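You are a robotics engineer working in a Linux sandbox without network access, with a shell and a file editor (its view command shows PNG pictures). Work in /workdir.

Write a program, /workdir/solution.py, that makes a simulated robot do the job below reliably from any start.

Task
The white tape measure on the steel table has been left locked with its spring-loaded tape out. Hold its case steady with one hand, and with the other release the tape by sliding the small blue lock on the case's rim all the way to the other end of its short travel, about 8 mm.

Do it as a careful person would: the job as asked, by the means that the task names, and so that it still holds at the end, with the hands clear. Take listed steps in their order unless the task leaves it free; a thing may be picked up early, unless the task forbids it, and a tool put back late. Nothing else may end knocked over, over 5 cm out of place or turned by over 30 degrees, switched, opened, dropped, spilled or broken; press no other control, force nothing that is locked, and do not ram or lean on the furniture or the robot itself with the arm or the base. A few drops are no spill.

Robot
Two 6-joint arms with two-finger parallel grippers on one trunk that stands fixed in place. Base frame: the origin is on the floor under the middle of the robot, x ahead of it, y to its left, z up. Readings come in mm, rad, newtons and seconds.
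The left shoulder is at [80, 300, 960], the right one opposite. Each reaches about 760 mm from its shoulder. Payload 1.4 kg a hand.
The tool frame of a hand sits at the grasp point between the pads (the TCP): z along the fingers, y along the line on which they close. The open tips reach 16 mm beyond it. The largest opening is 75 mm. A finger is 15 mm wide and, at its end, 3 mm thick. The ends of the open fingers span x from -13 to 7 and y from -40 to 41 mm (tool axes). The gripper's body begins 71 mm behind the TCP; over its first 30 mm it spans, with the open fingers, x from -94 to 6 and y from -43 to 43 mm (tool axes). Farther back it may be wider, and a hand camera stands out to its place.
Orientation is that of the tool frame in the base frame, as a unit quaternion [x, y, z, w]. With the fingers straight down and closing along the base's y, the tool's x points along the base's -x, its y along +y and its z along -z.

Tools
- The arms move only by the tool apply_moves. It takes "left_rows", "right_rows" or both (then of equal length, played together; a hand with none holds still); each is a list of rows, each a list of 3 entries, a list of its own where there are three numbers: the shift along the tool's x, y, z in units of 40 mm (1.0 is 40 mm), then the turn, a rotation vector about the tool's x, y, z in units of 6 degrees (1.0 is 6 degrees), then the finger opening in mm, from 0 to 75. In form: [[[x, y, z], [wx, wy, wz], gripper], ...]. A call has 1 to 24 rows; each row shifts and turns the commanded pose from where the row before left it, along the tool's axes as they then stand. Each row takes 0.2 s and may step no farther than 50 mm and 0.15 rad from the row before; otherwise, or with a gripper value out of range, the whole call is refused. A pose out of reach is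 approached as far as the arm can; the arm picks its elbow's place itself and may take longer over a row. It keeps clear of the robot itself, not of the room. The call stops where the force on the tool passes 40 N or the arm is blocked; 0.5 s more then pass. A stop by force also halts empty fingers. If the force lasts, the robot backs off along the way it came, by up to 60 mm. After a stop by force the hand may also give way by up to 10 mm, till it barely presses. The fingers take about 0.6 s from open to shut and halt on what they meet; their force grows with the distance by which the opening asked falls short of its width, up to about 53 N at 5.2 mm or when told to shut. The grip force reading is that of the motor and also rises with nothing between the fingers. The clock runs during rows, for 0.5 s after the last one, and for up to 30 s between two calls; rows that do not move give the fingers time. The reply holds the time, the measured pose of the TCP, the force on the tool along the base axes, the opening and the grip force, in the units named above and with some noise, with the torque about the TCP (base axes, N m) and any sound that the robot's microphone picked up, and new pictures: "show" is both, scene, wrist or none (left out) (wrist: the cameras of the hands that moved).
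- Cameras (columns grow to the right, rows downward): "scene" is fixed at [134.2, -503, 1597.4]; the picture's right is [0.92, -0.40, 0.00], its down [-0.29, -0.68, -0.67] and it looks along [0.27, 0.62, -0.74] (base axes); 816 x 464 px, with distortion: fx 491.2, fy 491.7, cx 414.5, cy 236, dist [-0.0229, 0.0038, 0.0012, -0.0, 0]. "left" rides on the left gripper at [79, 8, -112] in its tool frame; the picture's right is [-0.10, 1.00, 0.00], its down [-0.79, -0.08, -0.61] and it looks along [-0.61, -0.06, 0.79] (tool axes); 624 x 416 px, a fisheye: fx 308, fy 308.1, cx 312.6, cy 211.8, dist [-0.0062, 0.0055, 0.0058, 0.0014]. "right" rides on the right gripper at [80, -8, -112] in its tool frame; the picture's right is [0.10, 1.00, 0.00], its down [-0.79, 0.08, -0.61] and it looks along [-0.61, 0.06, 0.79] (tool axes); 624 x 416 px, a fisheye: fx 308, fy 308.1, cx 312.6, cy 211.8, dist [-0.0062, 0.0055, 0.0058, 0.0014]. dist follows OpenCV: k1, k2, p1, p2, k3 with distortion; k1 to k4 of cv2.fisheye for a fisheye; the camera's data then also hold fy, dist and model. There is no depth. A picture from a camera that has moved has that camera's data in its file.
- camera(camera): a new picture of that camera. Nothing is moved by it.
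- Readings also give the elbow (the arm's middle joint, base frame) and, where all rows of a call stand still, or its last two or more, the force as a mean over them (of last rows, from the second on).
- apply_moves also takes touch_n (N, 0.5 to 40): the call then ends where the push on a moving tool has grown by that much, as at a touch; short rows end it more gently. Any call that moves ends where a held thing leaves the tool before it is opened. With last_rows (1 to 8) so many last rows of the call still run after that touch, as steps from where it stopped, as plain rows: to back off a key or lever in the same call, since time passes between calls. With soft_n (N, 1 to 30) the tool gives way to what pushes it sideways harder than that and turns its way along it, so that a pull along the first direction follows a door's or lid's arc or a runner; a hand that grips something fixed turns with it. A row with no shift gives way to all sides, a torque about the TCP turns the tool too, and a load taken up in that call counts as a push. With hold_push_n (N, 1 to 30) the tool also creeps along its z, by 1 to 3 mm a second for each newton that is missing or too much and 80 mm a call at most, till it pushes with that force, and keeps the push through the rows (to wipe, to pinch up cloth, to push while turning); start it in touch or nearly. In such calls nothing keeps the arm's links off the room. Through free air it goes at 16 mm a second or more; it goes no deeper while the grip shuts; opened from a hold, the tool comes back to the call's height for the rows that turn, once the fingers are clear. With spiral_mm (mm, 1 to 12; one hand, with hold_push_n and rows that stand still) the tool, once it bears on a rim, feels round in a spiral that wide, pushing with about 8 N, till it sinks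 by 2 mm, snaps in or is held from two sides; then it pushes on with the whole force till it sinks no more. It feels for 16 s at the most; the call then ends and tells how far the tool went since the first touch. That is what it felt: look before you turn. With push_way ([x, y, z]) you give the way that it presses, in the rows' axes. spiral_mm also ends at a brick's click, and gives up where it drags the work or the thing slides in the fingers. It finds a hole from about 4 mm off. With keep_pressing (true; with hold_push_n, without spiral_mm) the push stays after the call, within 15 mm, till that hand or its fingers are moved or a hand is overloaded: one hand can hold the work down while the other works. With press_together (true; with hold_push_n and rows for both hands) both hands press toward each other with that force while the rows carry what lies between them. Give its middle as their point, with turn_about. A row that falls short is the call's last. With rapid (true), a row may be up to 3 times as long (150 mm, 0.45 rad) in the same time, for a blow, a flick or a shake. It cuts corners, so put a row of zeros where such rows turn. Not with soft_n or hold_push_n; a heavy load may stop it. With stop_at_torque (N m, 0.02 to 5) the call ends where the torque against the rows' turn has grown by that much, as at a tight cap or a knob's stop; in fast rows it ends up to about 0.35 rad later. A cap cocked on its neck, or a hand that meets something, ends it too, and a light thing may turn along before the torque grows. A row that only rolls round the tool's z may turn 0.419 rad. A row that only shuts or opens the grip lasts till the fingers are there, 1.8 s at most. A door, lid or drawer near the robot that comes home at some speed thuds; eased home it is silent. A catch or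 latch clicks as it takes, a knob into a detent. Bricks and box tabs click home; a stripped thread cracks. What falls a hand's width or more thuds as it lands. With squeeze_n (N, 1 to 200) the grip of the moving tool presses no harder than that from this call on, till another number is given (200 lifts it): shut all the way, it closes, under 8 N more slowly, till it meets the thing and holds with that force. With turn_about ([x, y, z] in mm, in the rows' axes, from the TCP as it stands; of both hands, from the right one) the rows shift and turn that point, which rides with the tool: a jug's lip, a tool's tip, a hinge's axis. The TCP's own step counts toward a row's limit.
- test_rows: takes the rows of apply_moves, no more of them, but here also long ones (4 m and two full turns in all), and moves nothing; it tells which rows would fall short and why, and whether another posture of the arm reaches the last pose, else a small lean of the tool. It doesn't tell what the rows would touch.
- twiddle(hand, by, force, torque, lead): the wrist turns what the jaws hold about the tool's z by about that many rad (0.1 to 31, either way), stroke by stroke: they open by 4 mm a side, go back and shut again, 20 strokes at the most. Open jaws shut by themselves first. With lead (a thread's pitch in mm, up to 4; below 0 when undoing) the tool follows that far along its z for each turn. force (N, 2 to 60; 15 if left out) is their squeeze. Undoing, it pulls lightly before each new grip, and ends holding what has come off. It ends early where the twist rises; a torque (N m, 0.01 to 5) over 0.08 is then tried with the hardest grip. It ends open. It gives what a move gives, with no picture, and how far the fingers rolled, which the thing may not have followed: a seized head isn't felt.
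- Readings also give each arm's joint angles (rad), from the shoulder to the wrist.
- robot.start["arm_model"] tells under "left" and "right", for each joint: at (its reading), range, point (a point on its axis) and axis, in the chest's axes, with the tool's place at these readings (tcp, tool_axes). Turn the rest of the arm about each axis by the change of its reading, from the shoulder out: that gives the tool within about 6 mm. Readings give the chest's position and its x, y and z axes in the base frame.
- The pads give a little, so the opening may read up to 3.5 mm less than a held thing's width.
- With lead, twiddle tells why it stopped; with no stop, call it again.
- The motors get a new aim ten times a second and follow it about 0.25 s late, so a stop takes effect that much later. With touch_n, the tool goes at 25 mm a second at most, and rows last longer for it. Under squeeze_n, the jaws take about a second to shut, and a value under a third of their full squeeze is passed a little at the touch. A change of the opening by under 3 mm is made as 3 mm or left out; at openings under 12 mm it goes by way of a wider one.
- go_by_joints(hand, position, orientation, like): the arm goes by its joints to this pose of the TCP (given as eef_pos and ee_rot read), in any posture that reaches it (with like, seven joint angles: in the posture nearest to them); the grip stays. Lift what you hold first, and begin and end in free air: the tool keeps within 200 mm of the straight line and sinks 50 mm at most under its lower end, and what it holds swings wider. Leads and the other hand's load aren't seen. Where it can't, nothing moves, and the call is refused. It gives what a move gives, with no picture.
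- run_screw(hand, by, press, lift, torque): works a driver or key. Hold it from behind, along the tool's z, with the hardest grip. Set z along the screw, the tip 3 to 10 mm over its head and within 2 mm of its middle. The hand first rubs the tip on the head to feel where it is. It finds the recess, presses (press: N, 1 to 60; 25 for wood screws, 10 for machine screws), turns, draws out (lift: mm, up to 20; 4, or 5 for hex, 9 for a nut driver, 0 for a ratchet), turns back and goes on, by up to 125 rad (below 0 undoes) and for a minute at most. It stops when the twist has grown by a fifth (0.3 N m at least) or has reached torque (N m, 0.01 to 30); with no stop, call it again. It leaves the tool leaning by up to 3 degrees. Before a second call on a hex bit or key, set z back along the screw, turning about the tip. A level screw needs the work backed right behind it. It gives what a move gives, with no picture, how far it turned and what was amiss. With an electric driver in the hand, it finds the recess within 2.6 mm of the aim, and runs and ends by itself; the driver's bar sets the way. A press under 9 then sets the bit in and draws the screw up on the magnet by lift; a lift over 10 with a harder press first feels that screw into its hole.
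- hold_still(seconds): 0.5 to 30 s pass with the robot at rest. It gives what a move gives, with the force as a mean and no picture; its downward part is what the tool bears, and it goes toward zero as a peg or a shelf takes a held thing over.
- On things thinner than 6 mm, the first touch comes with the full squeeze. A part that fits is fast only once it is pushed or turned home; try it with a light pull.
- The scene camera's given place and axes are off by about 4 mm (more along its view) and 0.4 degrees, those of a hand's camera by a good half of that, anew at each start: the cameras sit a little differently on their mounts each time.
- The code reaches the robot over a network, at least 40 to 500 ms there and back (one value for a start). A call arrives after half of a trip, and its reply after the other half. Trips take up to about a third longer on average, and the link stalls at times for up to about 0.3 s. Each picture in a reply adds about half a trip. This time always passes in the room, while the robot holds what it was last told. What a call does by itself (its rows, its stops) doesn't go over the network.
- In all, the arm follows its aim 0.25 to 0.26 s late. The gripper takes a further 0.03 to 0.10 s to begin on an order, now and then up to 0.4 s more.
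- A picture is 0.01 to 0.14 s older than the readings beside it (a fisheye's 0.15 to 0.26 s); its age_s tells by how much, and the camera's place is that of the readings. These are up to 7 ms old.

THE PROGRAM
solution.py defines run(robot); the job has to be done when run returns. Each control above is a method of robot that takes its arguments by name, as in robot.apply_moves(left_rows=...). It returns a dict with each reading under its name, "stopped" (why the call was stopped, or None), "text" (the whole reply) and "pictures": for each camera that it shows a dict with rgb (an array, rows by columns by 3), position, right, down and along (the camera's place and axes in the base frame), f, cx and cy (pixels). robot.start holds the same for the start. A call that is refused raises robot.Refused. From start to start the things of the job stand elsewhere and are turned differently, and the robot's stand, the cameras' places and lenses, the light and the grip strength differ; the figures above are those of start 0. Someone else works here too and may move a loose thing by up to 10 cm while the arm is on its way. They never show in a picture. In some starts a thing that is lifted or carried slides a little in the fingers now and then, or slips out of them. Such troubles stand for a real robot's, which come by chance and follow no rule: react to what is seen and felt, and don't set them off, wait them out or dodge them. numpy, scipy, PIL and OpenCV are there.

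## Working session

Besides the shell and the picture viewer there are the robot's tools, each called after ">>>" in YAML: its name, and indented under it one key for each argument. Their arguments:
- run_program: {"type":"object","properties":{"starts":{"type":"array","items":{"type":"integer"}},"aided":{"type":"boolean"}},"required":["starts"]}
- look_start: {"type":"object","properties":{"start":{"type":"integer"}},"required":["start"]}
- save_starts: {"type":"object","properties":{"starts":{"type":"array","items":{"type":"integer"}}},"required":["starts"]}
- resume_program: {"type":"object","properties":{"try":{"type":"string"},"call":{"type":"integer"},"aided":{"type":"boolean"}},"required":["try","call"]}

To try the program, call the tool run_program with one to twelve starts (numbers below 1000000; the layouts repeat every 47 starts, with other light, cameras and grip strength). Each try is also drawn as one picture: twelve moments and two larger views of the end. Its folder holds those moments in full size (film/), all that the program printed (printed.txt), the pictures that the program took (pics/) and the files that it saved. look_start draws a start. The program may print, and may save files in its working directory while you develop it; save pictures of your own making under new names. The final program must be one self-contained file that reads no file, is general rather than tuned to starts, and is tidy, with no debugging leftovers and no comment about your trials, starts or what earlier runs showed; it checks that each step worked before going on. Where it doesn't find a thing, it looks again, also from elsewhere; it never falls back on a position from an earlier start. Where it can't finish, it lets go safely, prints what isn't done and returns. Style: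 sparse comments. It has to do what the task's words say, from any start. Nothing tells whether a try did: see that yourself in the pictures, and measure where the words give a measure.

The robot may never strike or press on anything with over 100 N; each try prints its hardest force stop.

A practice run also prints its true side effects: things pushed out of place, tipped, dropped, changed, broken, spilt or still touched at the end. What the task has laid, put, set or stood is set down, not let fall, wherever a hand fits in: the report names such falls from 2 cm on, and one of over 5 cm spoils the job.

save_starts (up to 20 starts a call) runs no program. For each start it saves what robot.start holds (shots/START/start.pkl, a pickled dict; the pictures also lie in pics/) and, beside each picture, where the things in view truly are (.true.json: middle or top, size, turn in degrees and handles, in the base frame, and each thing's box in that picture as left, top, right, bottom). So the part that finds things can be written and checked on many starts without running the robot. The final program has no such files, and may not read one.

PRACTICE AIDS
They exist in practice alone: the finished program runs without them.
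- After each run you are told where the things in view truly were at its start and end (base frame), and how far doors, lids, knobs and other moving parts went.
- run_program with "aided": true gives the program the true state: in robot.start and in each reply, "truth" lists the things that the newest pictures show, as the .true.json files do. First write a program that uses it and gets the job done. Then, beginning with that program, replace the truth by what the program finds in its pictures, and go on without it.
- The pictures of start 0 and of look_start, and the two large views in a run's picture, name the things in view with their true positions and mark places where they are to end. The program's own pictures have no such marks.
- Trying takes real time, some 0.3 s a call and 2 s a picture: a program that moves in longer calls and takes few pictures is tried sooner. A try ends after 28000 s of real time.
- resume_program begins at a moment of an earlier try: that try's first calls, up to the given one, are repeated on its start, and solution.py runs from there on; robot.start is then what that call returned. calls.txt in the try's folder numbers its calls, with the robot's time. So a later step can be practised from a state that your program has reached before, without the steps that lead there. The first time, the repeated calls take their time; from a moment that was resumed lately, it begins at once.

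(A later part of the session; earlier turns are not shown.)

View /workdir/view/m0.png

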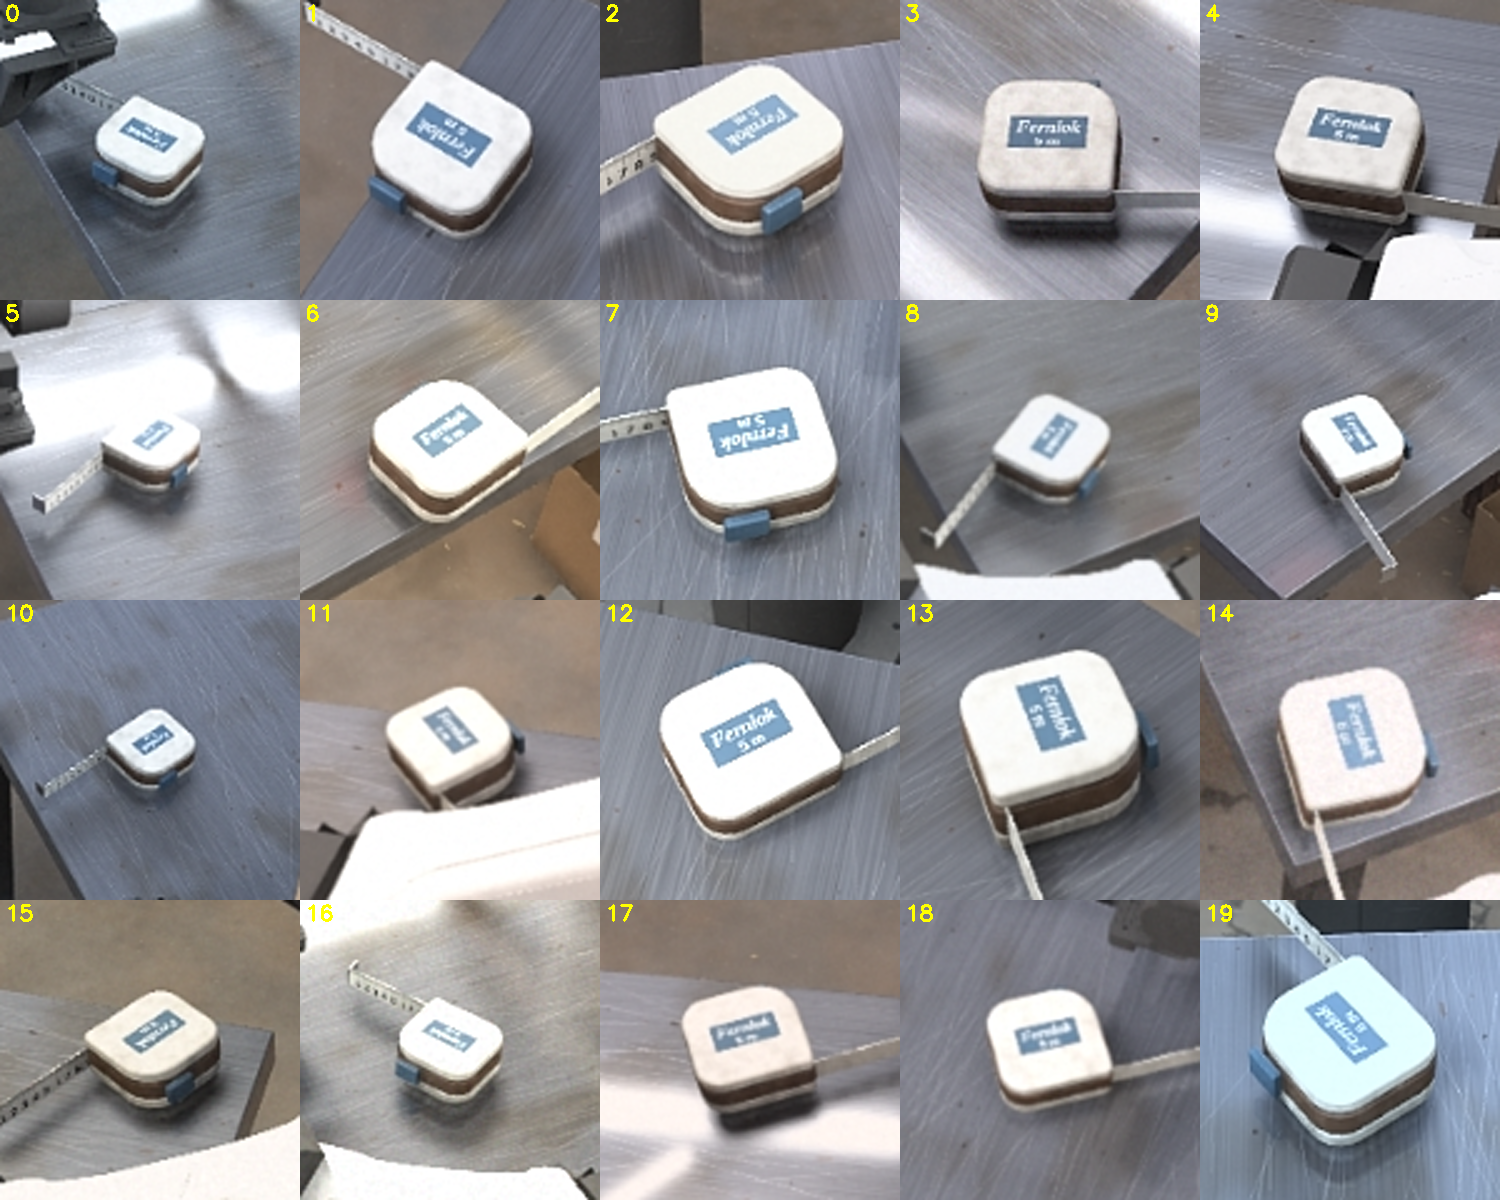

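View /workdir/view/all.png

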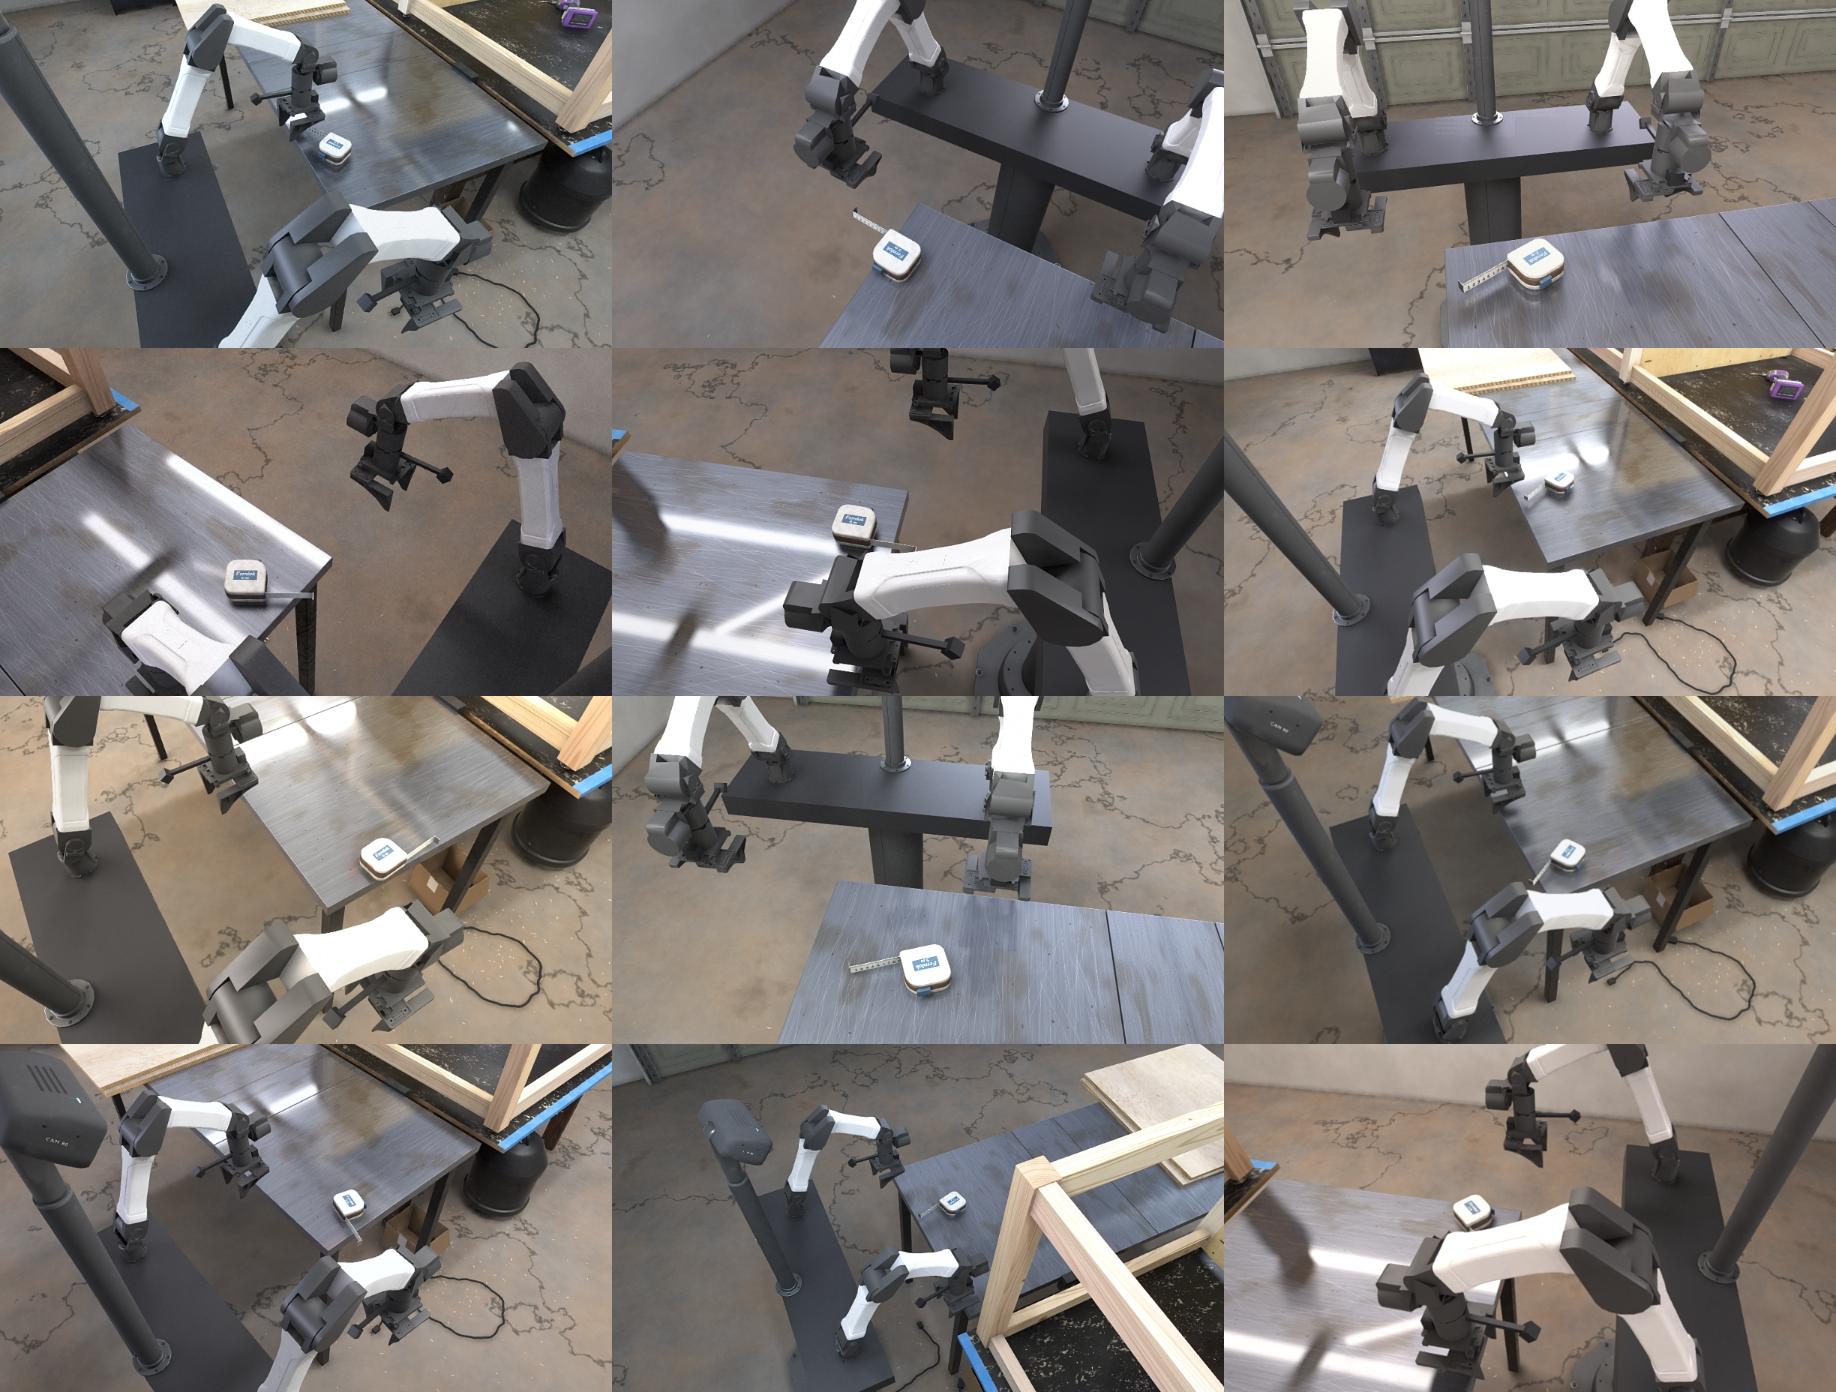

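```bash
cd /workdir; cat > kin.py <<'E'
import numpy as np
from scipy.spatial.transform import Rotation as Rot

def unit(v):
    v = np.asarray(v, float)
    return v / np.linalg.norm(v, axis=-1, keepdims=True)

def fk(model, q, chest=np.array([0,0,960.])):
    R = np.eye(3); t = np.zeros(3); frames=[]
    for p, a, q0, qi in zip(model['point'], model['axis'], model['at'], q):
        p=np.array(p); a=np.array(a)
        if np.any(a):
            Ri = Rot.from_rotvec(unit(a) * (qi - q0)).as_matrix()
            t = t + R @ (p - Ri @ p); R = R @ Ri
        frames.append((R.copy(), t+chest))
    return R @ np.array(model['tcp']) + t + chest, R @ np.array(model['tool_axes']).T, frames
E
python3 - <<'E'
import pickle,numpy as np
from kin import *
np.set_printoptions(precision=2,suppress=True,linewidth=150)
for s in [0,1,39]:
  d=pickle.load(open(f'shots/{s}/start.pkl','rb'))
  for h in ['left','right']:
    m=d['arm_model'][h]
    q=[0,0,0,0,0,np.pi/2,0]
    p,R,fr=fk(m,q)
    print(s,h,p,R.T.ravel())
    print(np.array([F[0]@np.array(pt)+F[1] for F,pt in zip(fr,m['point'])]).ravel())
    print(np.array([F[0]@np.array(pt) for F,pt in zip(fr,m['axis'])]).ravel())
  print(d['chest position'],d['chest axes'])
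E
```

```text
0 left [  64.02  299.96 1709.38] [ 1. -0. -0.  0.  1. -0.  0.  0.  1.]
[  60.    300.    919.1    80.    300.01  960.     80.    300.01  960.     80.01  300.   1224.04   20.04  299.96 1469.03  -19.45  299.99 1543.05
   20.04  300.05 1578.33]
[ 0.  0. -1.  0.  1.  0.  0.  0.  0.  0.  1.  0.  0.  1.  0. -1.  0.  0. -0. -0. -1.]
0 right [  64.04 -299.96 1709.33] [ 1.  0.  0. -0.  1.  0. -0.  0.  1.]
[  60.   -300.    919.1    80.   -299.97  960.     80.   -299.97  960.     79.98 -300.01 1224.04   20.05 -300.01 1469.02  -19.53 -299.96 1543.
   20.02 -299.98 1578.33]
[ 0.  0.  1. -0.  1.  0.  0.  0.  0. -0.  1. -0. -0.  1. -0.  1.  0.  0. -0.  0.  1.]
[-0.0, -0.1, 960.0] [[1.0, 0.0, 0.0], [0.0, 1.0, 0.0], [0.0, 0.0, 1.0]]
1 left [  64.    300.03 1709.33] [ 1. -0. -0.  0.  1. -0.  0.  0.  1.]
[  60.    300.    919.1    80.    300.01  960.     80.    300.01  960.     79.99  300.   1224.04   19.99  299.96 1469.05  -19.46  299.99 1543.05
   20.01  299.97 1578.35]
[ 0.  0. -1.  0.  1.  0.  0.  0.  0.  0.  1.  0.  0.  1. -0. -1.  0.  0. -0. -0. -1.]
1 right [  63.91 -300.   1709.27] [ 1.  0.  0. -0.  1. -0. -0.  0.  1.]
[  60.   -300.    919.1    80.   -300.01  960.     80.   -300.01  960.     79.99 -300.   1223.95   19.96 -299.96 1468.94  -19.55 -299.99 1542.9
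   19.99 -299.98 1578.24]
[ 0.  0.  1. -0.  1. -0.  0.  0.  0. -0.  1.  0. -0.  1.  0.  1.  0. -0. -0.  0.  1.]
[0.0, -0.0, 959.9] [[1.0, 0.0, 0.0], [0.0, 1.0, 0.0], [0.0, 0.0, 1.0]]
39 left [  64.14  299.99 1709.3 ] [ 1.  0. -0. -0.  1.  0.  0. -0.  1.]
[  60.    300.    919.1    80.    299.97  960.     80.    299.97  960.     80.02  299.97 1224.05   20.11  299.93 1469.01  -19.46  299.98 1542.98
   20.04  300.04 1578.32]
[ 0.  0. -1.  0.  1.  0.  0.  0.  0.  0.  1.  0.  0.  1.  0. -1.  0.  0. -0.  0. -1.]
39 right [  64.04 -299.95 1709.34] [ 1.  0. -0.  0.  1. -0.  0.  0.  1.]
[  60.   -300.    919.1    80.   -299.93  960.     80.   -299.93  960.     79.99 -299.99 1224.04   20.04 -299.93 1469.02  -19.46 -299.99 1542.99
   20.07 -300.   1578.32]
[ 0.  0.  1.  0.  1. -0.  0.  0.  0.  0.  1.  0.  0.  1. -0.  1. -0. -0.  0.  0.  1.]
[-0.1, 0.2, 960.0] [[1.0, 0.0, 0.0], [0.0, 1.0, 0.0], [0.0, 0.0, 1.0]]
```

View /workdir/shots/0/pics/000_left.png

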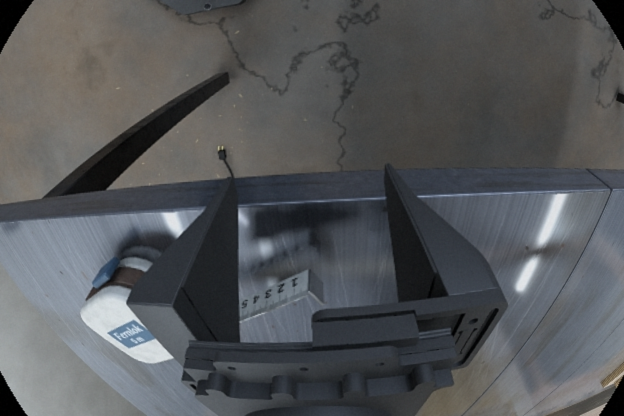

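```bash
cd /workdir; cat > base.py <<'E'
import numpy as np, cv2, pickle
from scipy.spatial.transform import Rotation as Rot
np.set_printoptions(precision=2,suppress=True,linewidth=170)

def unit(v):
    v = np.asarray(v, float)
    return v / np.linalg.norm(v, axis=-1, keepdims=True)

SIDE={'left':-1,'right':1}
LO=np.array([-2.583,-1.536,0.035,-1.536,0.035,-2.059]); HI=np.array([3.019,2.059,3.054,1.536,3.107,2.059])
def ik(hand,p,R):
    """vectorised; returns q (N,6), reach slack (mm), joint margin (rad), and points"""
    p=np.atleast_2d(p); R=R.reshape(-1,3,3); s=SIDE[hand]
    base=np.array([60,-300.*s,960])
    C=p-R@np.array([44,0,166.3])-base
    az=np.arctan2(C[:,1],C[:,0])
    Rl=Rot.from_euler('z',-az[:,None]).as_matrix()@R
    z=Rl[:,:,2]
    pitch=np.arctan2(z[:,0],z[:,2])%(2*np.pi)
    pitch=np.where(pitch>1.5*np.pi,pitch-2*np.pi,pitch)
    yaw=-np.arcsin(np.clip(z[:,1],-1,1))
    Rr=Rot.from_euler('YX',np.c_[pitch,yaw]).as_matrix().transpose(0,2,1)@Rl
    roll=np.arctan2(Rr[:,1,0],Rr[:,0,0])
    wr=np.hypot(C[:,0],C[:,1])-74*np.sin(pitch)-20; wz=C[:,2]-74*np.cos(pitch)
    d=np.hypot(wr,wz); a,b=264.,252.24
    bend=np.arccos(np.clip((d*d-a*a-b*b)/(2*a*b),-1,1))
    q2=np.arctan2(wr,wz)-np.arctan2(b*np.sin(bend),a+b*np.cos(bend))
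    q3=bend+0.2402
    q=np.c_[s*az,q2,q3,pitch-q2-q3,np.pi/2+s*yaw,s*roll]
    marg=np.minimum(q-LO,HI-q).min(1)
    return q,a+b-d,marg

def frame(z,x):
    z=unit(z); x=unit(np.array(x,float)-z*np.dot(x,z)); return np.c_[x,np.cross(z,x),z]

def pose(r,hand):
    return np.array(r[hand+'_eef_pos'],float),Rot.from_quat(r[hand+'_ee_rot']).as_matrix()

def rows_between(p0,R0,p1,R1,g,step=40,turn=0.12):
    rv=Rot.from_matrix(R0.T@R1).as_rotvec()
    n=max(1,int(np.ceil(max(np.linalg.norm(p1-p0)/step,np.linalg.norm(rv)/turn))))
    out=[]
    for i in range(n):
        Ri=R0@Rot.from_rotvec(rv*i/n).as_matrix()
        out.append([(Ri.T@(p1-p0)/n/40).tolist(),(np.degrees(rv/n)/6).tolist(),float(g)])
    return out
CAM={'left':(np.array([79,8,-112.]),np.array([[-0.10,1,0],[-0.79,-0.08,-0.61],[-0.61,-0.06,0.79]]).T),
     'right':(np.array([80,-8,-112.]),np.array([[0.10,1,0],[-0.79,0.08,-0.61],[-0.61,0.06,0.79]]).T)}
E
cat > e1.py <<'E'
LOG=[]
def run(robot):
    def log(tag,r):
        LOG.append((tag,{k:v for k,v in r.items()})); pickle.dump(LOG,open('log.pkl','wb'))
        print(tag,r.get('t'),r.get('stopped'),*[f"{h[0]} {r.get(h+'_eef_pos')} F {r.get(h+'_contact_force')}" for h in SIDE]); return r
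    r=log('start',robot.start)
    up=[[[0,0,-0.75],[0,0,0],75]]*5
    r=log('up',robot.apply_moves(left_rows=up,right_rows=up)); print(r['text'])
    for i in range(3):
        r=log('zero',robot.apply_moves(left_rows=[[[0,0,0],[0,0,0],75]]))
    for d in [0.05]*5+[-0.05]*5:
        r=log('x%+.0f'%(d*40),robot.apply_moves(left_rows=[[[d,0,0],[0,0,0],75]]))
    for d in [0.05]*5+[-0.05]*5:
        r=log('y%+.0f'%(d*40),robot.apply_moves(left_rows=[[[0,d,0],[0,0,0],75]]))
    for d in [0.05]*5+[-0.05]*5:
        r=log('z%+.0f'%(d*40),robot.apply_moves(left_rows=[[[0,0,d],[0,0,0],75]]))
    t=robot.test_rows(left_rows=[[[-8,0,0],[0,0,0],75]]); print(t)
    def go(h,p,R):
        print(h,p,ik(h,np.array(p,float),R))
        try:
            r=robot.go_by_joints(hand=h,position=list(map(float,p)),orientation=Rot.from_matrix(R).as_quat().tolist())
            log('go',r); print(r[h+'_joint angles'],np.degrees(Rot.from_matrix(R.T@pose(r,h)[1]).as_rotvec()))
        except robot.Refused as e: print('refused',e)
    def cam(c,tag):
        r=robot.camera(camera=c); log(tag,r); return r
    # case close-ups
    c=np.array([493,166,895.])
    for z,x,dist in [((0,0,-1),(-1,0,0),50),((-0.3,0,-1),(-1,0,0),40),((0,0,-1),(0,1,0),40),((0,0,-1),(0,-1,0),40),((0,-0.5,-1),(0,-1,0),40),((0.2,0.4,-1),(0,1,0),40),((-0.3,0,-1),(-1,0.5,0),40)]:
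        R=frame(z,x); p=c-R[:,2]*dist+R[:,0]*15
        go('left',p+[0,0,40],R); go('left',p,R); cam('left','case'); cam('scene','scene')
    go('left',[400,200,1080],frame((0,0,-1),(-1,0,0)))
    # fingers seen from the other hand
    go('right',[400,-90,1060],frame((0,0.9,-0.45),(0,0,1)))
    go('right',[400,-90,1060],frame((0,0.9,-0.45),(-1,0,0)))
    cam('right','r'); cam('scene','scene')
    for g in (75,0):
        robot.apply_moves(left_rows=[[[0,0,0],[0,0,0],g]])
        for x in [(-1,0,0),(-1,-1,0),(0,-1,0),(0,1,0)]:
            go('left',[420,30,1070],frame((0,0,-1),x)); cam('right','finger'); 
        cam('left','own')
E
cat base.py e1.py > solution.py
python3 - <<'E'
from base import *
d=pickle.load(open('shots/0/start.pkl','rb'))
for h in SIDE: print(ik(h,*pose(d,h)),d[h+'_joint angles'])
print(ik('right',np.array([400,-90,1060.]),frame((0,0.9,-0.45),(0,0,1))),ik('right',np.array([400,-90,1060.]),frame((0,0.9,-0.45),(-1,0,0))))
E
```

```text
(array([[-0.  ,  0.47,  1.62,  1.05,  1.56, -0.01]]), array([118.39]), array([0.49])) [-0.003, 0.466, 0.0, 1.621, 1.045, 1.562, -0.005]
(array([[ 0.  ,  0.46,  1.63,  1.04,  1.58, -0.01]]), array([119.29]), array([0.49])) [0.003, 0.463, 0.0, 1.628, 1.042, 1.578, -0.007]
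(array([[0.12, 0.22, 1.79, 0.89, 0.48, 1.84]]), array([147.61]), array([0.22])) (array([[0.16, 0.37, 1.45, 1.02, 0.49, 0.34]]), array([91.8]), array([0.45]))
```

```bash
cd /workdir; sed -i "/frame((0,0.9,-0.45),(0,0,1))/d; s/go('left',\[420,30,1070\]/go('left',[380,10,1080]/" e1.py; cat base.py e1.py > solution.py
```

```text
(no output)
```

>>> run_program:
  starts: [0]
  aided: true

```text
start 0: the program ran to its end; ended at 81 s after 87 calls; force stops 0; side effects: none; picture: runs/005_start0/film.png
truly, at the start (base frame, mm): second tape measure middle [493.0, 166.0, 885.0], turned 120.0 degrees; second tape lock slider middle [450.0, 157.0, 885.0], slid to 8.0 (shut 0.0, open 8.0); second tape hook middle [467.0, 281.0, 885.0], slid to 90.5 (shut 0.0, open 275.0); second fourth tape length middle [498.0, 222.0, 885.0], slid to 35.5 (shut 0.0, open 220.0)
truly, at the end (base frame, mm): second tape measure middle [479.0, 164.0, 885.0], turned 102.0 degrees; second tape lock slider middle [435.0, 169.0, 885.0], slid to 8.0 (shut 0.0, open 8.0); second fourth tape length middle [501.0, 216.0, 885.0], slid to 35.5 (shut 0.0, open 220.0); second tape hook middle [490.0, 281.0, 885.0], slid to 90.5 (shut 0.0, open 275.0)
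truly, parts that move: second tape lock slider slides from 0 (shut) to 8 (open) mm: 8 at the start, 8 to 8 on the way, 8 at the end; second tape hook slides from 0 (shut) to 275 (open) mm: 90.5 at the start, 90.5 to 90.5 on the way, 90.5 at the end; second fourth tape length slides from 0 (shut) to 220 (open) mm: 35.5 at the start, 35.5 to 35.5 on the way, 35.5 at the end
0.28,  1.16,  0.24,  2.03,  1.49, -0.21]]), array([-71.4]), array([-0.49]))
refused it found no way there; nothing moved
left [491.76 172.94 937.13] (array([[ 0.28,  1.22,  0.24,  1.96,  1.49, -0.21]]), array([-56.48]), array([-0.43]))
refused it found no way there; nothing moved
case None None l None F None r None F None
scene None None l None F None r None F None
left [400, 200, 1080] (array([[0.25, 0.81, 0.24, 2.09, 1.57, 0.25]]), array([-5.1]), array([-0.56]))
refused it found no way there; nothing moved
right [400, -90, 1060] (array([[0.16, 0.37, 1.45, 1.02, 0.49, 0.34]]), array([91.8]), array([0.45]))
go 65.2 None l [483.9, 165.0, 937.6] F [-2.8, 1.7, -0.3] r [402.9, -90.2, 1056.9] F [6.6, -2.0, 1.2]
[0.159, 0.375, 0.0, 1.442, 1.019, 0.501, 0.342] [ 0.76 -0.26 -0.02]
r None None l None F None r None F None
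scene None None l None F None r None F None
left [380, 10, 1080] (array([[0.67, 0.89, 0.24, 2.01, 1.57, 0.67]]), array([-56.64]), array([-0.47]))
refused it found no way there; nothing moved
finger None None l None F None r None F None
left [380, 10, 1080] (array([[0.64, 0.86, 0.24, 2.04, 1.57, 1.42]]), array([-34.28]), array([-0.51]))
refused it found no way there; nothing moved
finger None None l None F None r None F None
left [380, 10, 1080] (array([[0.66, 0.82, 0.24, 2.08, 1.57, 2.23]]), array([-10.06]), array([-0.55]))
refused it found no way there; nothing moved
finger None None l None F None r None F None
left [380, 10, 1080] (array([[ 0.81,  0.89,  0.24,  2.01,  1.57, -0.76]]), array([-54.43]), array([-0.48]))
refused it found no way there; nothing moved
finger None None l None F None r None F None
own None None l None F None r None F None
left [380, 10, 1080] (array([[0.67, 0.89, 0.24, 2.01, 1.57, 0.67]]), array([-56.64]), array([-0.47]))
refused it found no way there; nothing moved
finger None None l None F None r None F None
left [380, 10, 1080] (array([[0.64, 0.86, 0.24, 2.04, 1.57, 1.42]]), array([-34.28]), array([-0.51]))
refused it found no way there; nothing moved
finger None None l None F None r None F None
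left [380, 10, 1080] (array([[0.66, 0.82, 0.24, 2.08, 1.57, 2.23]]), array([-10.06]), array([-0.55]))
refused it found no way there; nothing moved
finger None None l None F None r None F None
left [380, 10, 1080] (array([[ 0.81,  0.89,  0.24,  2.01,  1.57, -0.76]]), array([-54.43]), array([-0.48]))
refused it found no way there; nothing moved
finger None None l None F None r None F None
own None None l None F None r None F None
```

```bash
cd /workdir; ls runs/005_start0 runs/005_start0/pics; head -90 runs/005_start0/printed.txt | cut -c1-260
```

```text
runs/005_start0:
calls.txt
film
film.png
log.pkl
pics
printed.txt
solution.py

runs/005_start0/pics:
000_left.json
000_left.png
000_right.json
000_right.png
000_scene.json
000_scene.png
045_left.json
045_left.png
046_scene.json
046_scene.png
049_left.json
049_left.png
050_scene.json
050_scene.png
053_left.json
053_left.png
054_scene.json
054_scene.png
057_left.json
057_left.png
058_scene.json
058_scene.png
061_left.json
061_left.png
062_scene.json
062_scene.png
065_left.json
065_left.png
066_scene.json
066_scene.png
069_left.json
069_left.png
070_scene.json
070_scene.png
073_right.json
073_right.png
074_scene.json
074_scene.png
077_right.json
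077_right.png
079_right.json
079_right.png
081_right.json
081_right.png
084_right.json
084_right.png
085_left.json
085_left.png
088_right.json
088_right.png
090_right.json
090_right.png
093_right.json
093_right.png
095_right.json
095_right.png
096_left.json
096_left.png
start 0.0 None l [399.1, 300.2, 886.2] F [0.7, 0.3, 0.4] r [398.0, -300.2, 885.5] F [-0.5, -0.2, -0.6]
up 1.8 None l [410.2, 301.6, 1011.3] F [-6.2, -1.2, -5.1] r [397.6, -300.9, 1011.7] F [-2.0, -0.4, -0.2]
t: 1.8
left_eef_pos: [410.2, 301.6, 1011.3]
left_ee_rot: [-0.001, 0.999, -0.003, 0.037]
left_contact_force: [-6.2, -1.2, -5.1]
left_ft_torque: [-0.01, -0.43, -0.01]
left_gripper_width: 75.1
left_gripper_force: 0.0
left_joint angles: [-0.009, 0.431, 0.0, 1.162, 1.475, 1.562, -0.007]
left_elbow: [190.1, 301.0, 1200.0]
left hand out of reach, approached as far as the arm can: row 5 (row 5: joint 4 at its end (1 is at the shoulder); short by 27.0 mm and 0.0 rad)
right_eef_pos: [397.6, -300.9, 1011.7]
right_ee_rot: [-0.004, 1.0, -0.003, 0.01]
right_contact_force: [-2.0, -0.4, -0.2]
right_ft_torque: [0.02, -0.03, -0.03]
right_gripper_width: 75.1
right_gripper_force: 0.1
right_joint angles: [0.002, 0.431, 0.0, 1.169, 1.522, 1.578, -0.007]
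right_elbow: [190.1, -300.1, 1200.0]
right hand out of reach, approached as far as the arm can: row 5 (row 5: joint 4 at its end (1 is at the shoulder); short by 24.0 mm and 0.0 rad)
left joints allow a turn about the tool's z of: [2.094, -2.094]
right joints allow a turn about the tool's z of: [2.094, -2.094]
chest position: [-0.0, -0.1, 960.0]
chest axes: [[1.0, 0.0, 0.0], [0.0, 1.0, 0.0], [0.0, 0.0, 1.0]]
zero 2.9 None l [410.3, 301.6, 1011.3] F [-6.5, 0.0, -5.0] r [397.6, -300.7, 1011.7] F [-2.4, 0.2, -2.3]
zero 4.1 None l [410.3, 301.6, 1011.3] F [-6.5, -1.0, -4.1] r [397.6, -300.8, 1011.7] F [-2.7, 0.9, -2.1]
zero 5.3 None l [410.4, 301.6, 1011.4] F [-4.3, 0.4, -3.8] r [397.6, -300.8, 1011.8] F [-2.3, -0.9, -2.1]
x+2 6.4 None l [409.2, 301.5, 1010.0] F [1.9, 0.4, 0.9] r [397.6, -300.8, 1011.8] F [-2.5, 0.8, -0.8]
x+2 7.6 None l [405.8, 300.8, 1006.6] F [9.2, 0.0, 3.5] r [397.7, -300.8, 1011.8] F [-1.4, 0.7, -1.3]
x+2 8.8 None l [401.8, 301.3, 1005.4] F [6.8, -0.4, 1.3] r [397.7, -300.8, 1011.8] F [-1.6, 0.6, -1.2]
x+2 9.9 None l [398.5, 301.1, 1005.2] F [4.7, -0.4, 1.9] r [397.7, -300.8, 1011.8] F [-2.2, 0.0, -1.8]
x+2 11.1 None l [394.6, 301.0, 1005.7] F [6.0, -0.5, 2.1] r [397.7, -300.8, 1011.8] F [-2.4, 0.5, -2.0]
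x-2 12.2 None l [395.0, 301.5, 1005.5] F [-5.0, 0.2, -4.7] r [397.7, -300.8, 1011.8] F [-2.4, 1.1, -1.6]
x-2 13.4 None l [396.9, 301.4, 1007.2] F [-7.0, -0.5, -4.5] r [397.8, -300.8, 1011.8] F [-1.8, -0.3, -0.7]
x-2 14.6 None l [401.0, 301.2, 1010.1] F [-3.4, 0.8, -3.1] r [397.8, -300.9, 1011.8] F [-2.9, 0.1, -2.3]
x-2 15.7 None l [401.8, 301.0, 1009.3] F [-4.9, 0.3, -3.9] r [397.8, -300.9, 1011.8] F [-2.5, -0.2, -1.7]
x-2 16.9 None l [405.8, 301.0, 1009.0] F [-6.2, -0.4, -4.2] r [397.8, -300.9, 1011.8] F [-1.5, -0.5, -0.4]
y+2 18.1 None l [406.1, 301.9, 1009.0] F [-5.6, 1.0, -5.0] r [397.9, -300.9, 1011.9] F [-2.2, 0.1, -1.9]
y+2 19.2 None l [406.2, 303.2, 1009.1] F [-3.7, -1.2, -2.0] r [397.9, -300.9, 1011.9] F [-1.2, 1.0, -1.1]
y+2 20.4 None l [406.3, 305.7, 1009.0] F [0.0, -0.2, 0.6] r [397.9, -300.9, 1011.9] F [-2.2, 0.6, -1.2]
y+2 21.5 None l [406.4, 307.6, 1009.0] F [-6.3, -0.2, -3.9] r [397.9, -300.9, 1011.9] F [-2.4, 0.4, -1.3]
y+2 22.7 None l [406.0, 309.0, 1009.1] F [-4.1, -0.5, -2.4] r [397.9, -300.9, 1011.9] F [-2.0, -0.5, -1.2]
y-2 23.9 None l [406.1, 308.5, 1009.1] F [-3.7, -0.8, -2.4] r [398.0, -300.9, 1011.9] F [-2.4, -0.2, -0.8]
y-2 25.0 None l [406.3, 307.2, 1008.9] F [-6.0, 0.2, -3.9] r [398.0, -300.9, 1011.9] F [-1.4, 0.9, -0.4]
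y-2 26.2 None l [406.6, 306.6, 1009.2] F [-1.1, 0.6, -1.0] r [398.0, -300.9, 1011.9] F [-2.0, 0.8, -1.2]
y-2 27.4 None l [406.3, 304.5, 1009.2] F [0.8, 0.0, 0.1] r [398.0, -300.9, 1011.9] F [-2.0, 0.4, -1.2]
y-2 28.5 None l [406.4, 302.6, 1009.1] F [-0.2, -0.3, -1.3] r [398.0, -300.9, 1011.9] F [-1.9, -0.6, -1.5]
z+2 29.7 None l [406.4, 302.7, 1008.9] F [1.2, 0.6, 0.8] r [398.0, -301.0, 1011.9] F [-2.4, 0.8, -1.4]
z+2 30.8 None l [405.1, 302.6, 1006.9] F [0.7, 0.5, 0.3] r [398.0, -301.0, 1011.9] F [-2.4, 1.2, -0.8]
z+2 32.0 None l [403.1, 302.7, 1004.7] F [1.8, -0.4, 0.8] r [398.1, -301.0, 1011.9] F [-2.7, 1.0, -1.1]
z+2 33.2 None l [401.7, 302.3, 1002.8] F [2.0, 0.3, 1.5] r [398.1, -301.0, 1011.9] F [-2.1, 0.1, -1.2]
z+2 34.3 None l [399.6, 302.2, 1000.1] F [-0.8, 0.5, 0.0] r [398.1, -301.0, 1011.9] F [-1.9, 0.1, -0.8]
z-2 35.5 None l [399.2, 302.2, 1000.3] F [0.8, 0.0, 0.2] r [398.1, -301.0, 1011.9] F [-2.2, 0.2, -1.2]
z-2 36.7 None l [400.4, 301.9, 1001.8] F [-4.7, 0.9, -3.5] r [398.1, -301.0, 1011.9] F [-1.1, -0.2, -0.7]
z-2 37.8 None l [401.7, 302.0, 1003.4] F [-4.6, 1.1, -4.1] r [398.1, -301.0, 1011.9] F [-1.3, 0.2, -1.0]
z-2 39.0 None l [402.9, 302.0, 1005.3] F [-4.0, 1.0, -3.9] r [398.1, -301.0, 1011.9] F [-1.6, -0.5, -0.1]
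z-2 40.1 None l [405.9, 301.9, 1008.1] F [-5.0, 0.6, -3.6] r [398.3, -301.0, 1012.0] F [-1.5, 0.4, -1.3]
{'stopped': None, 'text': 'left hand would fall short: row 1 (row 1: joint 4 at its end (1 is at the shoulder); short by 310.0 mm and 0.0 rad; no clear posture reaches the last pose from here)', 'left hand would fall short': 'row 1 (row 1: joint 4 at its end (
left [478. 166. 985.] (array([[0.28, 1.05, 0.24, 1.85, 1.57, 0.28]]), array([-15.68]), array([-0.32]))
refused it found no way there; nothing moved
left [478. 166. 945.] (array([[0.28, 1.01, 0.46, 1.67, 1.57, 0.28]]), array([3.09]), array([-0.14]))
refused it found no way there; nothing moved
case None None l None F None r None F None
scene None None l None F None r None F None
left [490.13 166.   977.62] (array([[0.25, 1.16, 0.24, 2.03, 1.5 , 0.24]]), array([-70.69]), array([-0.49]))
refused it found no way there; nothing moved
left [490.13 166.   937.62] (array([[0.25, 1.22, 0.24, 1.96, 1.5 , 0.24]]), array([-55.83]), array([-0.43]))
refused it found no way there; nothing moved
case None None l None F None r None F None
scene None None l None F None r None F None
left [493. 181. 975.] (array([[ 0.36,  0.91,  0.53,  1.71,  1.57, -1.21]]), array([5.23]), array([-0.17]))
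refused it found no way there; nothing moved
left [493. 181. 935.] (array([[ 0.36,  0.82,  0.85,  1.47,  1.57, -1.21]]), array([23.99]), array([0.07]))
go 47.4 None l [495.2, 178.9, 932.2] F [-10.5, 3.5, -5.2] r [398.3, -301.2, 1012.0] F [-2.0, 0.0, -0.2]
[0.361, 0.805, 0.0, 0.888, 1.428, 1.567, -1.204] [-1.05 -0.57 -0.32]
case None None l None F None r None F None
scene None None l None F None r None F None
left [493. 151. 975.] (array([[0.24, 0.76, 0.8 , 1.59, 1.57, 1.81]]), array([19.98]), array([-0.05]))
refused it found no way there; nothing moved
left [493. 151. 935.] (array([[0.24, 0.72, 1.03, 1.4 , 1.57, 1.81]]), array([39.33]), array([0.14]))
go 51.5 None l [491.1, 148.5, 930.3] F [2.6, -1.2, -0.7] r [398.4, -301.0, 1012.0] F [-1.5, -0.4, -1.1]
[0.243, 0.731, 0.0, 1.025, 1.4, 1.567, 1.805] [-0.81  0.    0.49]
case None None l None F None r None F None
scene None None l None F None r None F None
left [493.   170.47 977.49] (array([[0.04, 0.65, 1.12, 1.35, 1.11, 1.61]]), array([48.98]), array([0.18]))
go 54.2 None l [493.8, 171.8, 971.3] F [4.8, 0.9, 0.4] r [398.4, -300.9, 1012.0] F [-2.9, 0.0, -0.9]
[0.037, 0.665, 0.0, 1.114, 1.358, 1.117, 1.614] [-0.71 -0.58 -0.5 ]
left [493.   170.47 937.49] (array([[0.04, 0.66, 1.27, 1.2 , 1.11, 1.61]]), array([66.48]), array([0.34]))
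go 55.5 None l [493.9, 171.7, 932.2] F [7.6, 0.5, 2.0] r [398.4, -301.1, 1012.0] F [-1.2, 0.3, -0.6]
```

View /workdir/runs/005_start0/film.png

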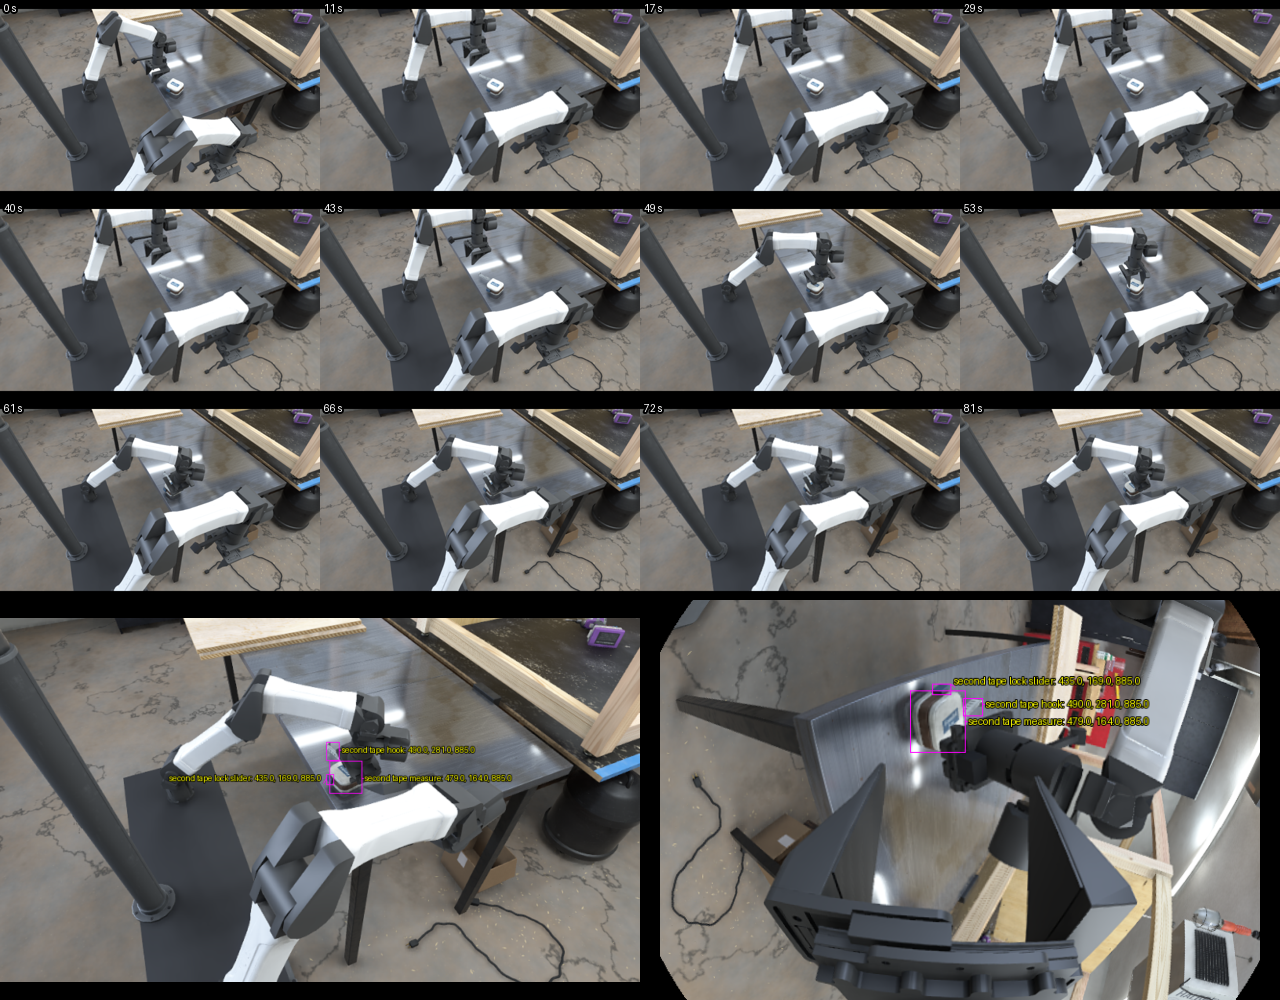

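```bash
cd /workdir; python3 - <<'E'
from base import *
L=pickle.load(open('runs/005_start0/log.pkl','rb'))
for tag,r in L:
    if 'truth' in r and r['truth']:
        t=r['truth']; t=t['things'] if isinstance(t,dict) and 'things' in t else t
        print(tag,r.get('t'),[ (x['centre'],x.get('yaw')) for x in t if x['name'].endswith('measure')], r.get('left_eef_pos'))
print([r for t,r in L if t=='case'][2].keys()); print([r for t,r in L if t=='case'][2]['text'])
E
sed -n 90,100p runs/005_start0/printed.txt | cut -c1-200
python3 - <<'E'
import cv2,numpy as np
ims=[cv2.imread(f'/workdir/runs/005_start0/pics/{n}_left.png') for n in ['053','057','061','065']]
cv2.imwrite('/workdir/view/a.png',np.vstack([np.hstack(ims[:2]),np.hstack(ims[2:])]))
E
```

```text
start 0.0 [([493.0, 166.0, 885.0], 120.0)] [399.1, 300.2, 886.2]
up 1.8 [([493.0, 166.0, 885.0], 120.0)] [410.2, 301.6, 1011.3]
zero 2.9 [([493.0, 166.0, 885.0], 120.0)] [410.3, 301.6, 1011.3]
zero 4.1 [([493.0, 166.0, 885.0], 120.0)] [410.3, 301.6, 1011.3]
zero 5.3 [([493.0, 166.0, 885.0], 120.0)] [410.4, 301.6, 1011.4]
x+2 6.4 [([493.0, 166.0, 885.0], 120.0)] [409.2, 301.5, 1010.0]
x+2 7.6 [([493.0, 166.0, 885.0], 120.0)] [405.8, 300.8, 1006.6]
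x+2 8.8 [([493.0, 166.0, 885.0], 120.0)] [401.8, 301.3, 1005.4]
x+2 9.9 [([493.0, 166.0, 885.0], 120.0)] [398.5, 301.1, 1005.2]
x+2 11.1 [([493.0, 166.0, 885.0], 120.0)] [394.6, 301.0, 1005.7]
x-2 12.2 [([493.0, 166.0, 885.0], 120.0)] [395.0, 301.5, 1005.5]
x-2 13.4 [([493.0, 166.0, 885.0], 120.0)] [396.9, 301.4, 1007.2]
x-2 14.6 [([493.0, 166.0, 885.0], 120.0)] [401.0, 301.2, 1010.1]
x-2 15.7 [([493.0, 166.0, 885.0], 120.0)] [401.8, 301.0, 1009.3]
x-2 16.9 [([493.0, 166.0, 885.0], 120.0)] [405.8, 301.0, 1009.0]
y+2 18.1 [([493.0, 166.0, 885.0], 120.0)] [406.1, 301.9, 1009.0]
y+2 19.2 [([493.0, 166.0, 885.0], 120.0)] [406.2, 303.2, 1009.1]
y+2 20.4 [([493.0, 166.0, 885.0], 120.0)] [406.3, 305.7, 1009.0]
y+2 21.5 [([493.0, 166.0, 885.0], 120.0)] [406.4, 307.6, 1009.0]
y+2 22.7 [([493.0, 166.0, 885.0], 120.0)] [406.0, 309.0, 1009.1]
y-2 23.9 [([493.0, 166.0, 885.0], 120.0)] [406.1, 308.5, 1009.1]
y-2 25.0 [([493.0, 166.0, 885.0], 120.0)] [406.3, 307.2, 1008.9]
y-2 26.2 [([493.0, 166.0, 885.0], 120.0)] [406.6, 306.6, 1009.2]
y-2 27.4 [([493.0, 166.0, 885.0], 120.0)] [406.3, 304.5, 1009.2]
y-2 28.5 [([493.0, 166.0, 885.0], 120.0)] [406.4, 302.6, 1009.1]
z+2 29.7 [([493.0, 166.0, 885.0], 120.0)] [406.4, 302.7, 1008.9]
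z+2 30.8 [([493.0, 166.0, 885.0], 120.0)] [405.1, 302.6, 1006.9]
z+2 32.0 [([493.0, 166.0, 885.0], 120.0)] [403.1, 302.7, 1004.7]
z+2 33.2 [([493.0, 166.0, 885.0], 120.0)] [401.7, 302.3, 1002.8]
z+2 34.3 [([493.0, 166.0, 885.0], 120.0)] [399.6, 302.2, 1000.1]
z-2 35.5 [([493.0, 166.0, 885.0], 120.0)] [399.2, 302.2, 1000.3]
z-2 36.7 [([493.0, 166.0, 885.0], 120.0)] [400.4, 301.9, 1001.8]
z-2 37.8 [([493.0, 166.0, 885.0], 120.0)] [401.7, 302.0, 1003.4]
z-2 39.0 [([493.0, 166.0, 885.0], 120.0)] [402.9, 302.0, 1005.3]
z-2 40.1 [([493.0, 166.0, 885.0], 120.0)] [405.9, 301.9, 1008.1]
case None [([493.0, 166.0, 885.0], 120.0)] None
scene None [([493.0, 166.0, 885.0], 120.0)] None
case None [([493.0, 166.0, 885.0], 120.0)] None
scene None [([493.0, 166.0, 885.0], 120.0)] None
go 47.4 [([493.0, 166.0, 885.0], 120.0)] [495.2, 178.9, 932.2]
case None [([493.0, 166.0, 885.0], 120.0)] None
scene None [([493.0, 166.0, 885.0], 120.0)] None
go 51.5 [([493.0, 166.0, 885.0], 120.0)] [491.1, 148.5, 930.3]
case None [([493.0, 166.0, 885.0], 120.0)] None
scene None [([493.0, 166.0, 885.0], 120.0)] None
go 54.2 [([493.0, 166.0, 885.0], 120.0)] [493.8, 171.8, 971.3]
go 55.5 [([493.0, 166.0, 885.0], 120.0)] [493.9, 171.7, 932.2]
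case None [([493.0, 166.0, 885.0], 120.0)] None
scene None [([493.0, 166.0, 885.0], 120.0)] None
go 59.4 [([479.0, 164.0, 885.0], 102.0)] [483.7, 165.2, 937.3]
case None [([479.0, 164.0, 885.0], 102.0)] None
scene None [([479.0, 164.0, 885.0], 102.0)] None
case None [([479.0, 164.0, 885.0], 102.0)] None
scene None [([479.0, 164.0, 885.0], 102.0)] None
go 65.2 [([479.0, 164.0, 885.0], 102.0)] [483.9, 165.0, 937.6]
r None [([479.0, 164.0, 885.0], 102.0)] None
scene None [([479.0, 164.0, 885.0], 102.0)] None
finger None [([479.0, 164.0, 885.0], 102.0)] None
finger None [([479.0, 164.0, 885.0], 102.0)] None
finger None [([479.0, 164.0, 885.0], 102.0)] None
finger None [([479.0, 164.0, 885.0], 102.0)] None
own None [([479.0, 164.0, 885.0], 102.0)] None
finger None [([479.0, 164.0, 885.0], 102.0)] None
finger None [([479.0, 164.0, 885.0], 102.0)] None
finger None [([479.0, 164.0, 885.0], 102.0)] None
finger None [([479.0, 164.0, 885.0], 102.0)] None
own None [([479.0, 164.0, 885.0], 102.0)] None
dict_keys(['stopped', 'text', 'taken', 'truth', 'pictures'])
taken
go 55.5 None l [493.9, 171.7, 932.2] F [7.6, 0.5, 2.0] r [398.4, -301.1, 1012.0] F [-1.2, 0.3, -0.6]
[0.035, 0.672, 0.0, 1.258, 1.204, 1.117, 1.614] [-0.56 -0.58 -0.46]
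case None None l None F None r None F None
scene None None l None F None r None F None
left [484.62 165.36 976.89] (array([[ 0.54,  0.85,  0.75,  1.57,  1.99, -0.99]]), array([16.93]), array([-0.04]))
refused it found no way there; nothing moved
left [484.62 165.36 936.89] (array([[ 0.54,  0.82,  0.97,  1.39,  1.99, -0.99]]), array([33.79]), array([0.15]))
go 59.4 None l [483.7, 165.2, 937.3] F [-7.4, 4.9, -2.0] r [398.4, -301.2, 1012.0] F [-1.7, 0.0, -0.7]
[0.534, 0.812, 0.0, 0.974, 1.384, 1.981, -0.984] [ 0.03 -0.57 -0.56]
case None None l None F None r None F None
scene None None l None F None r None F None
```

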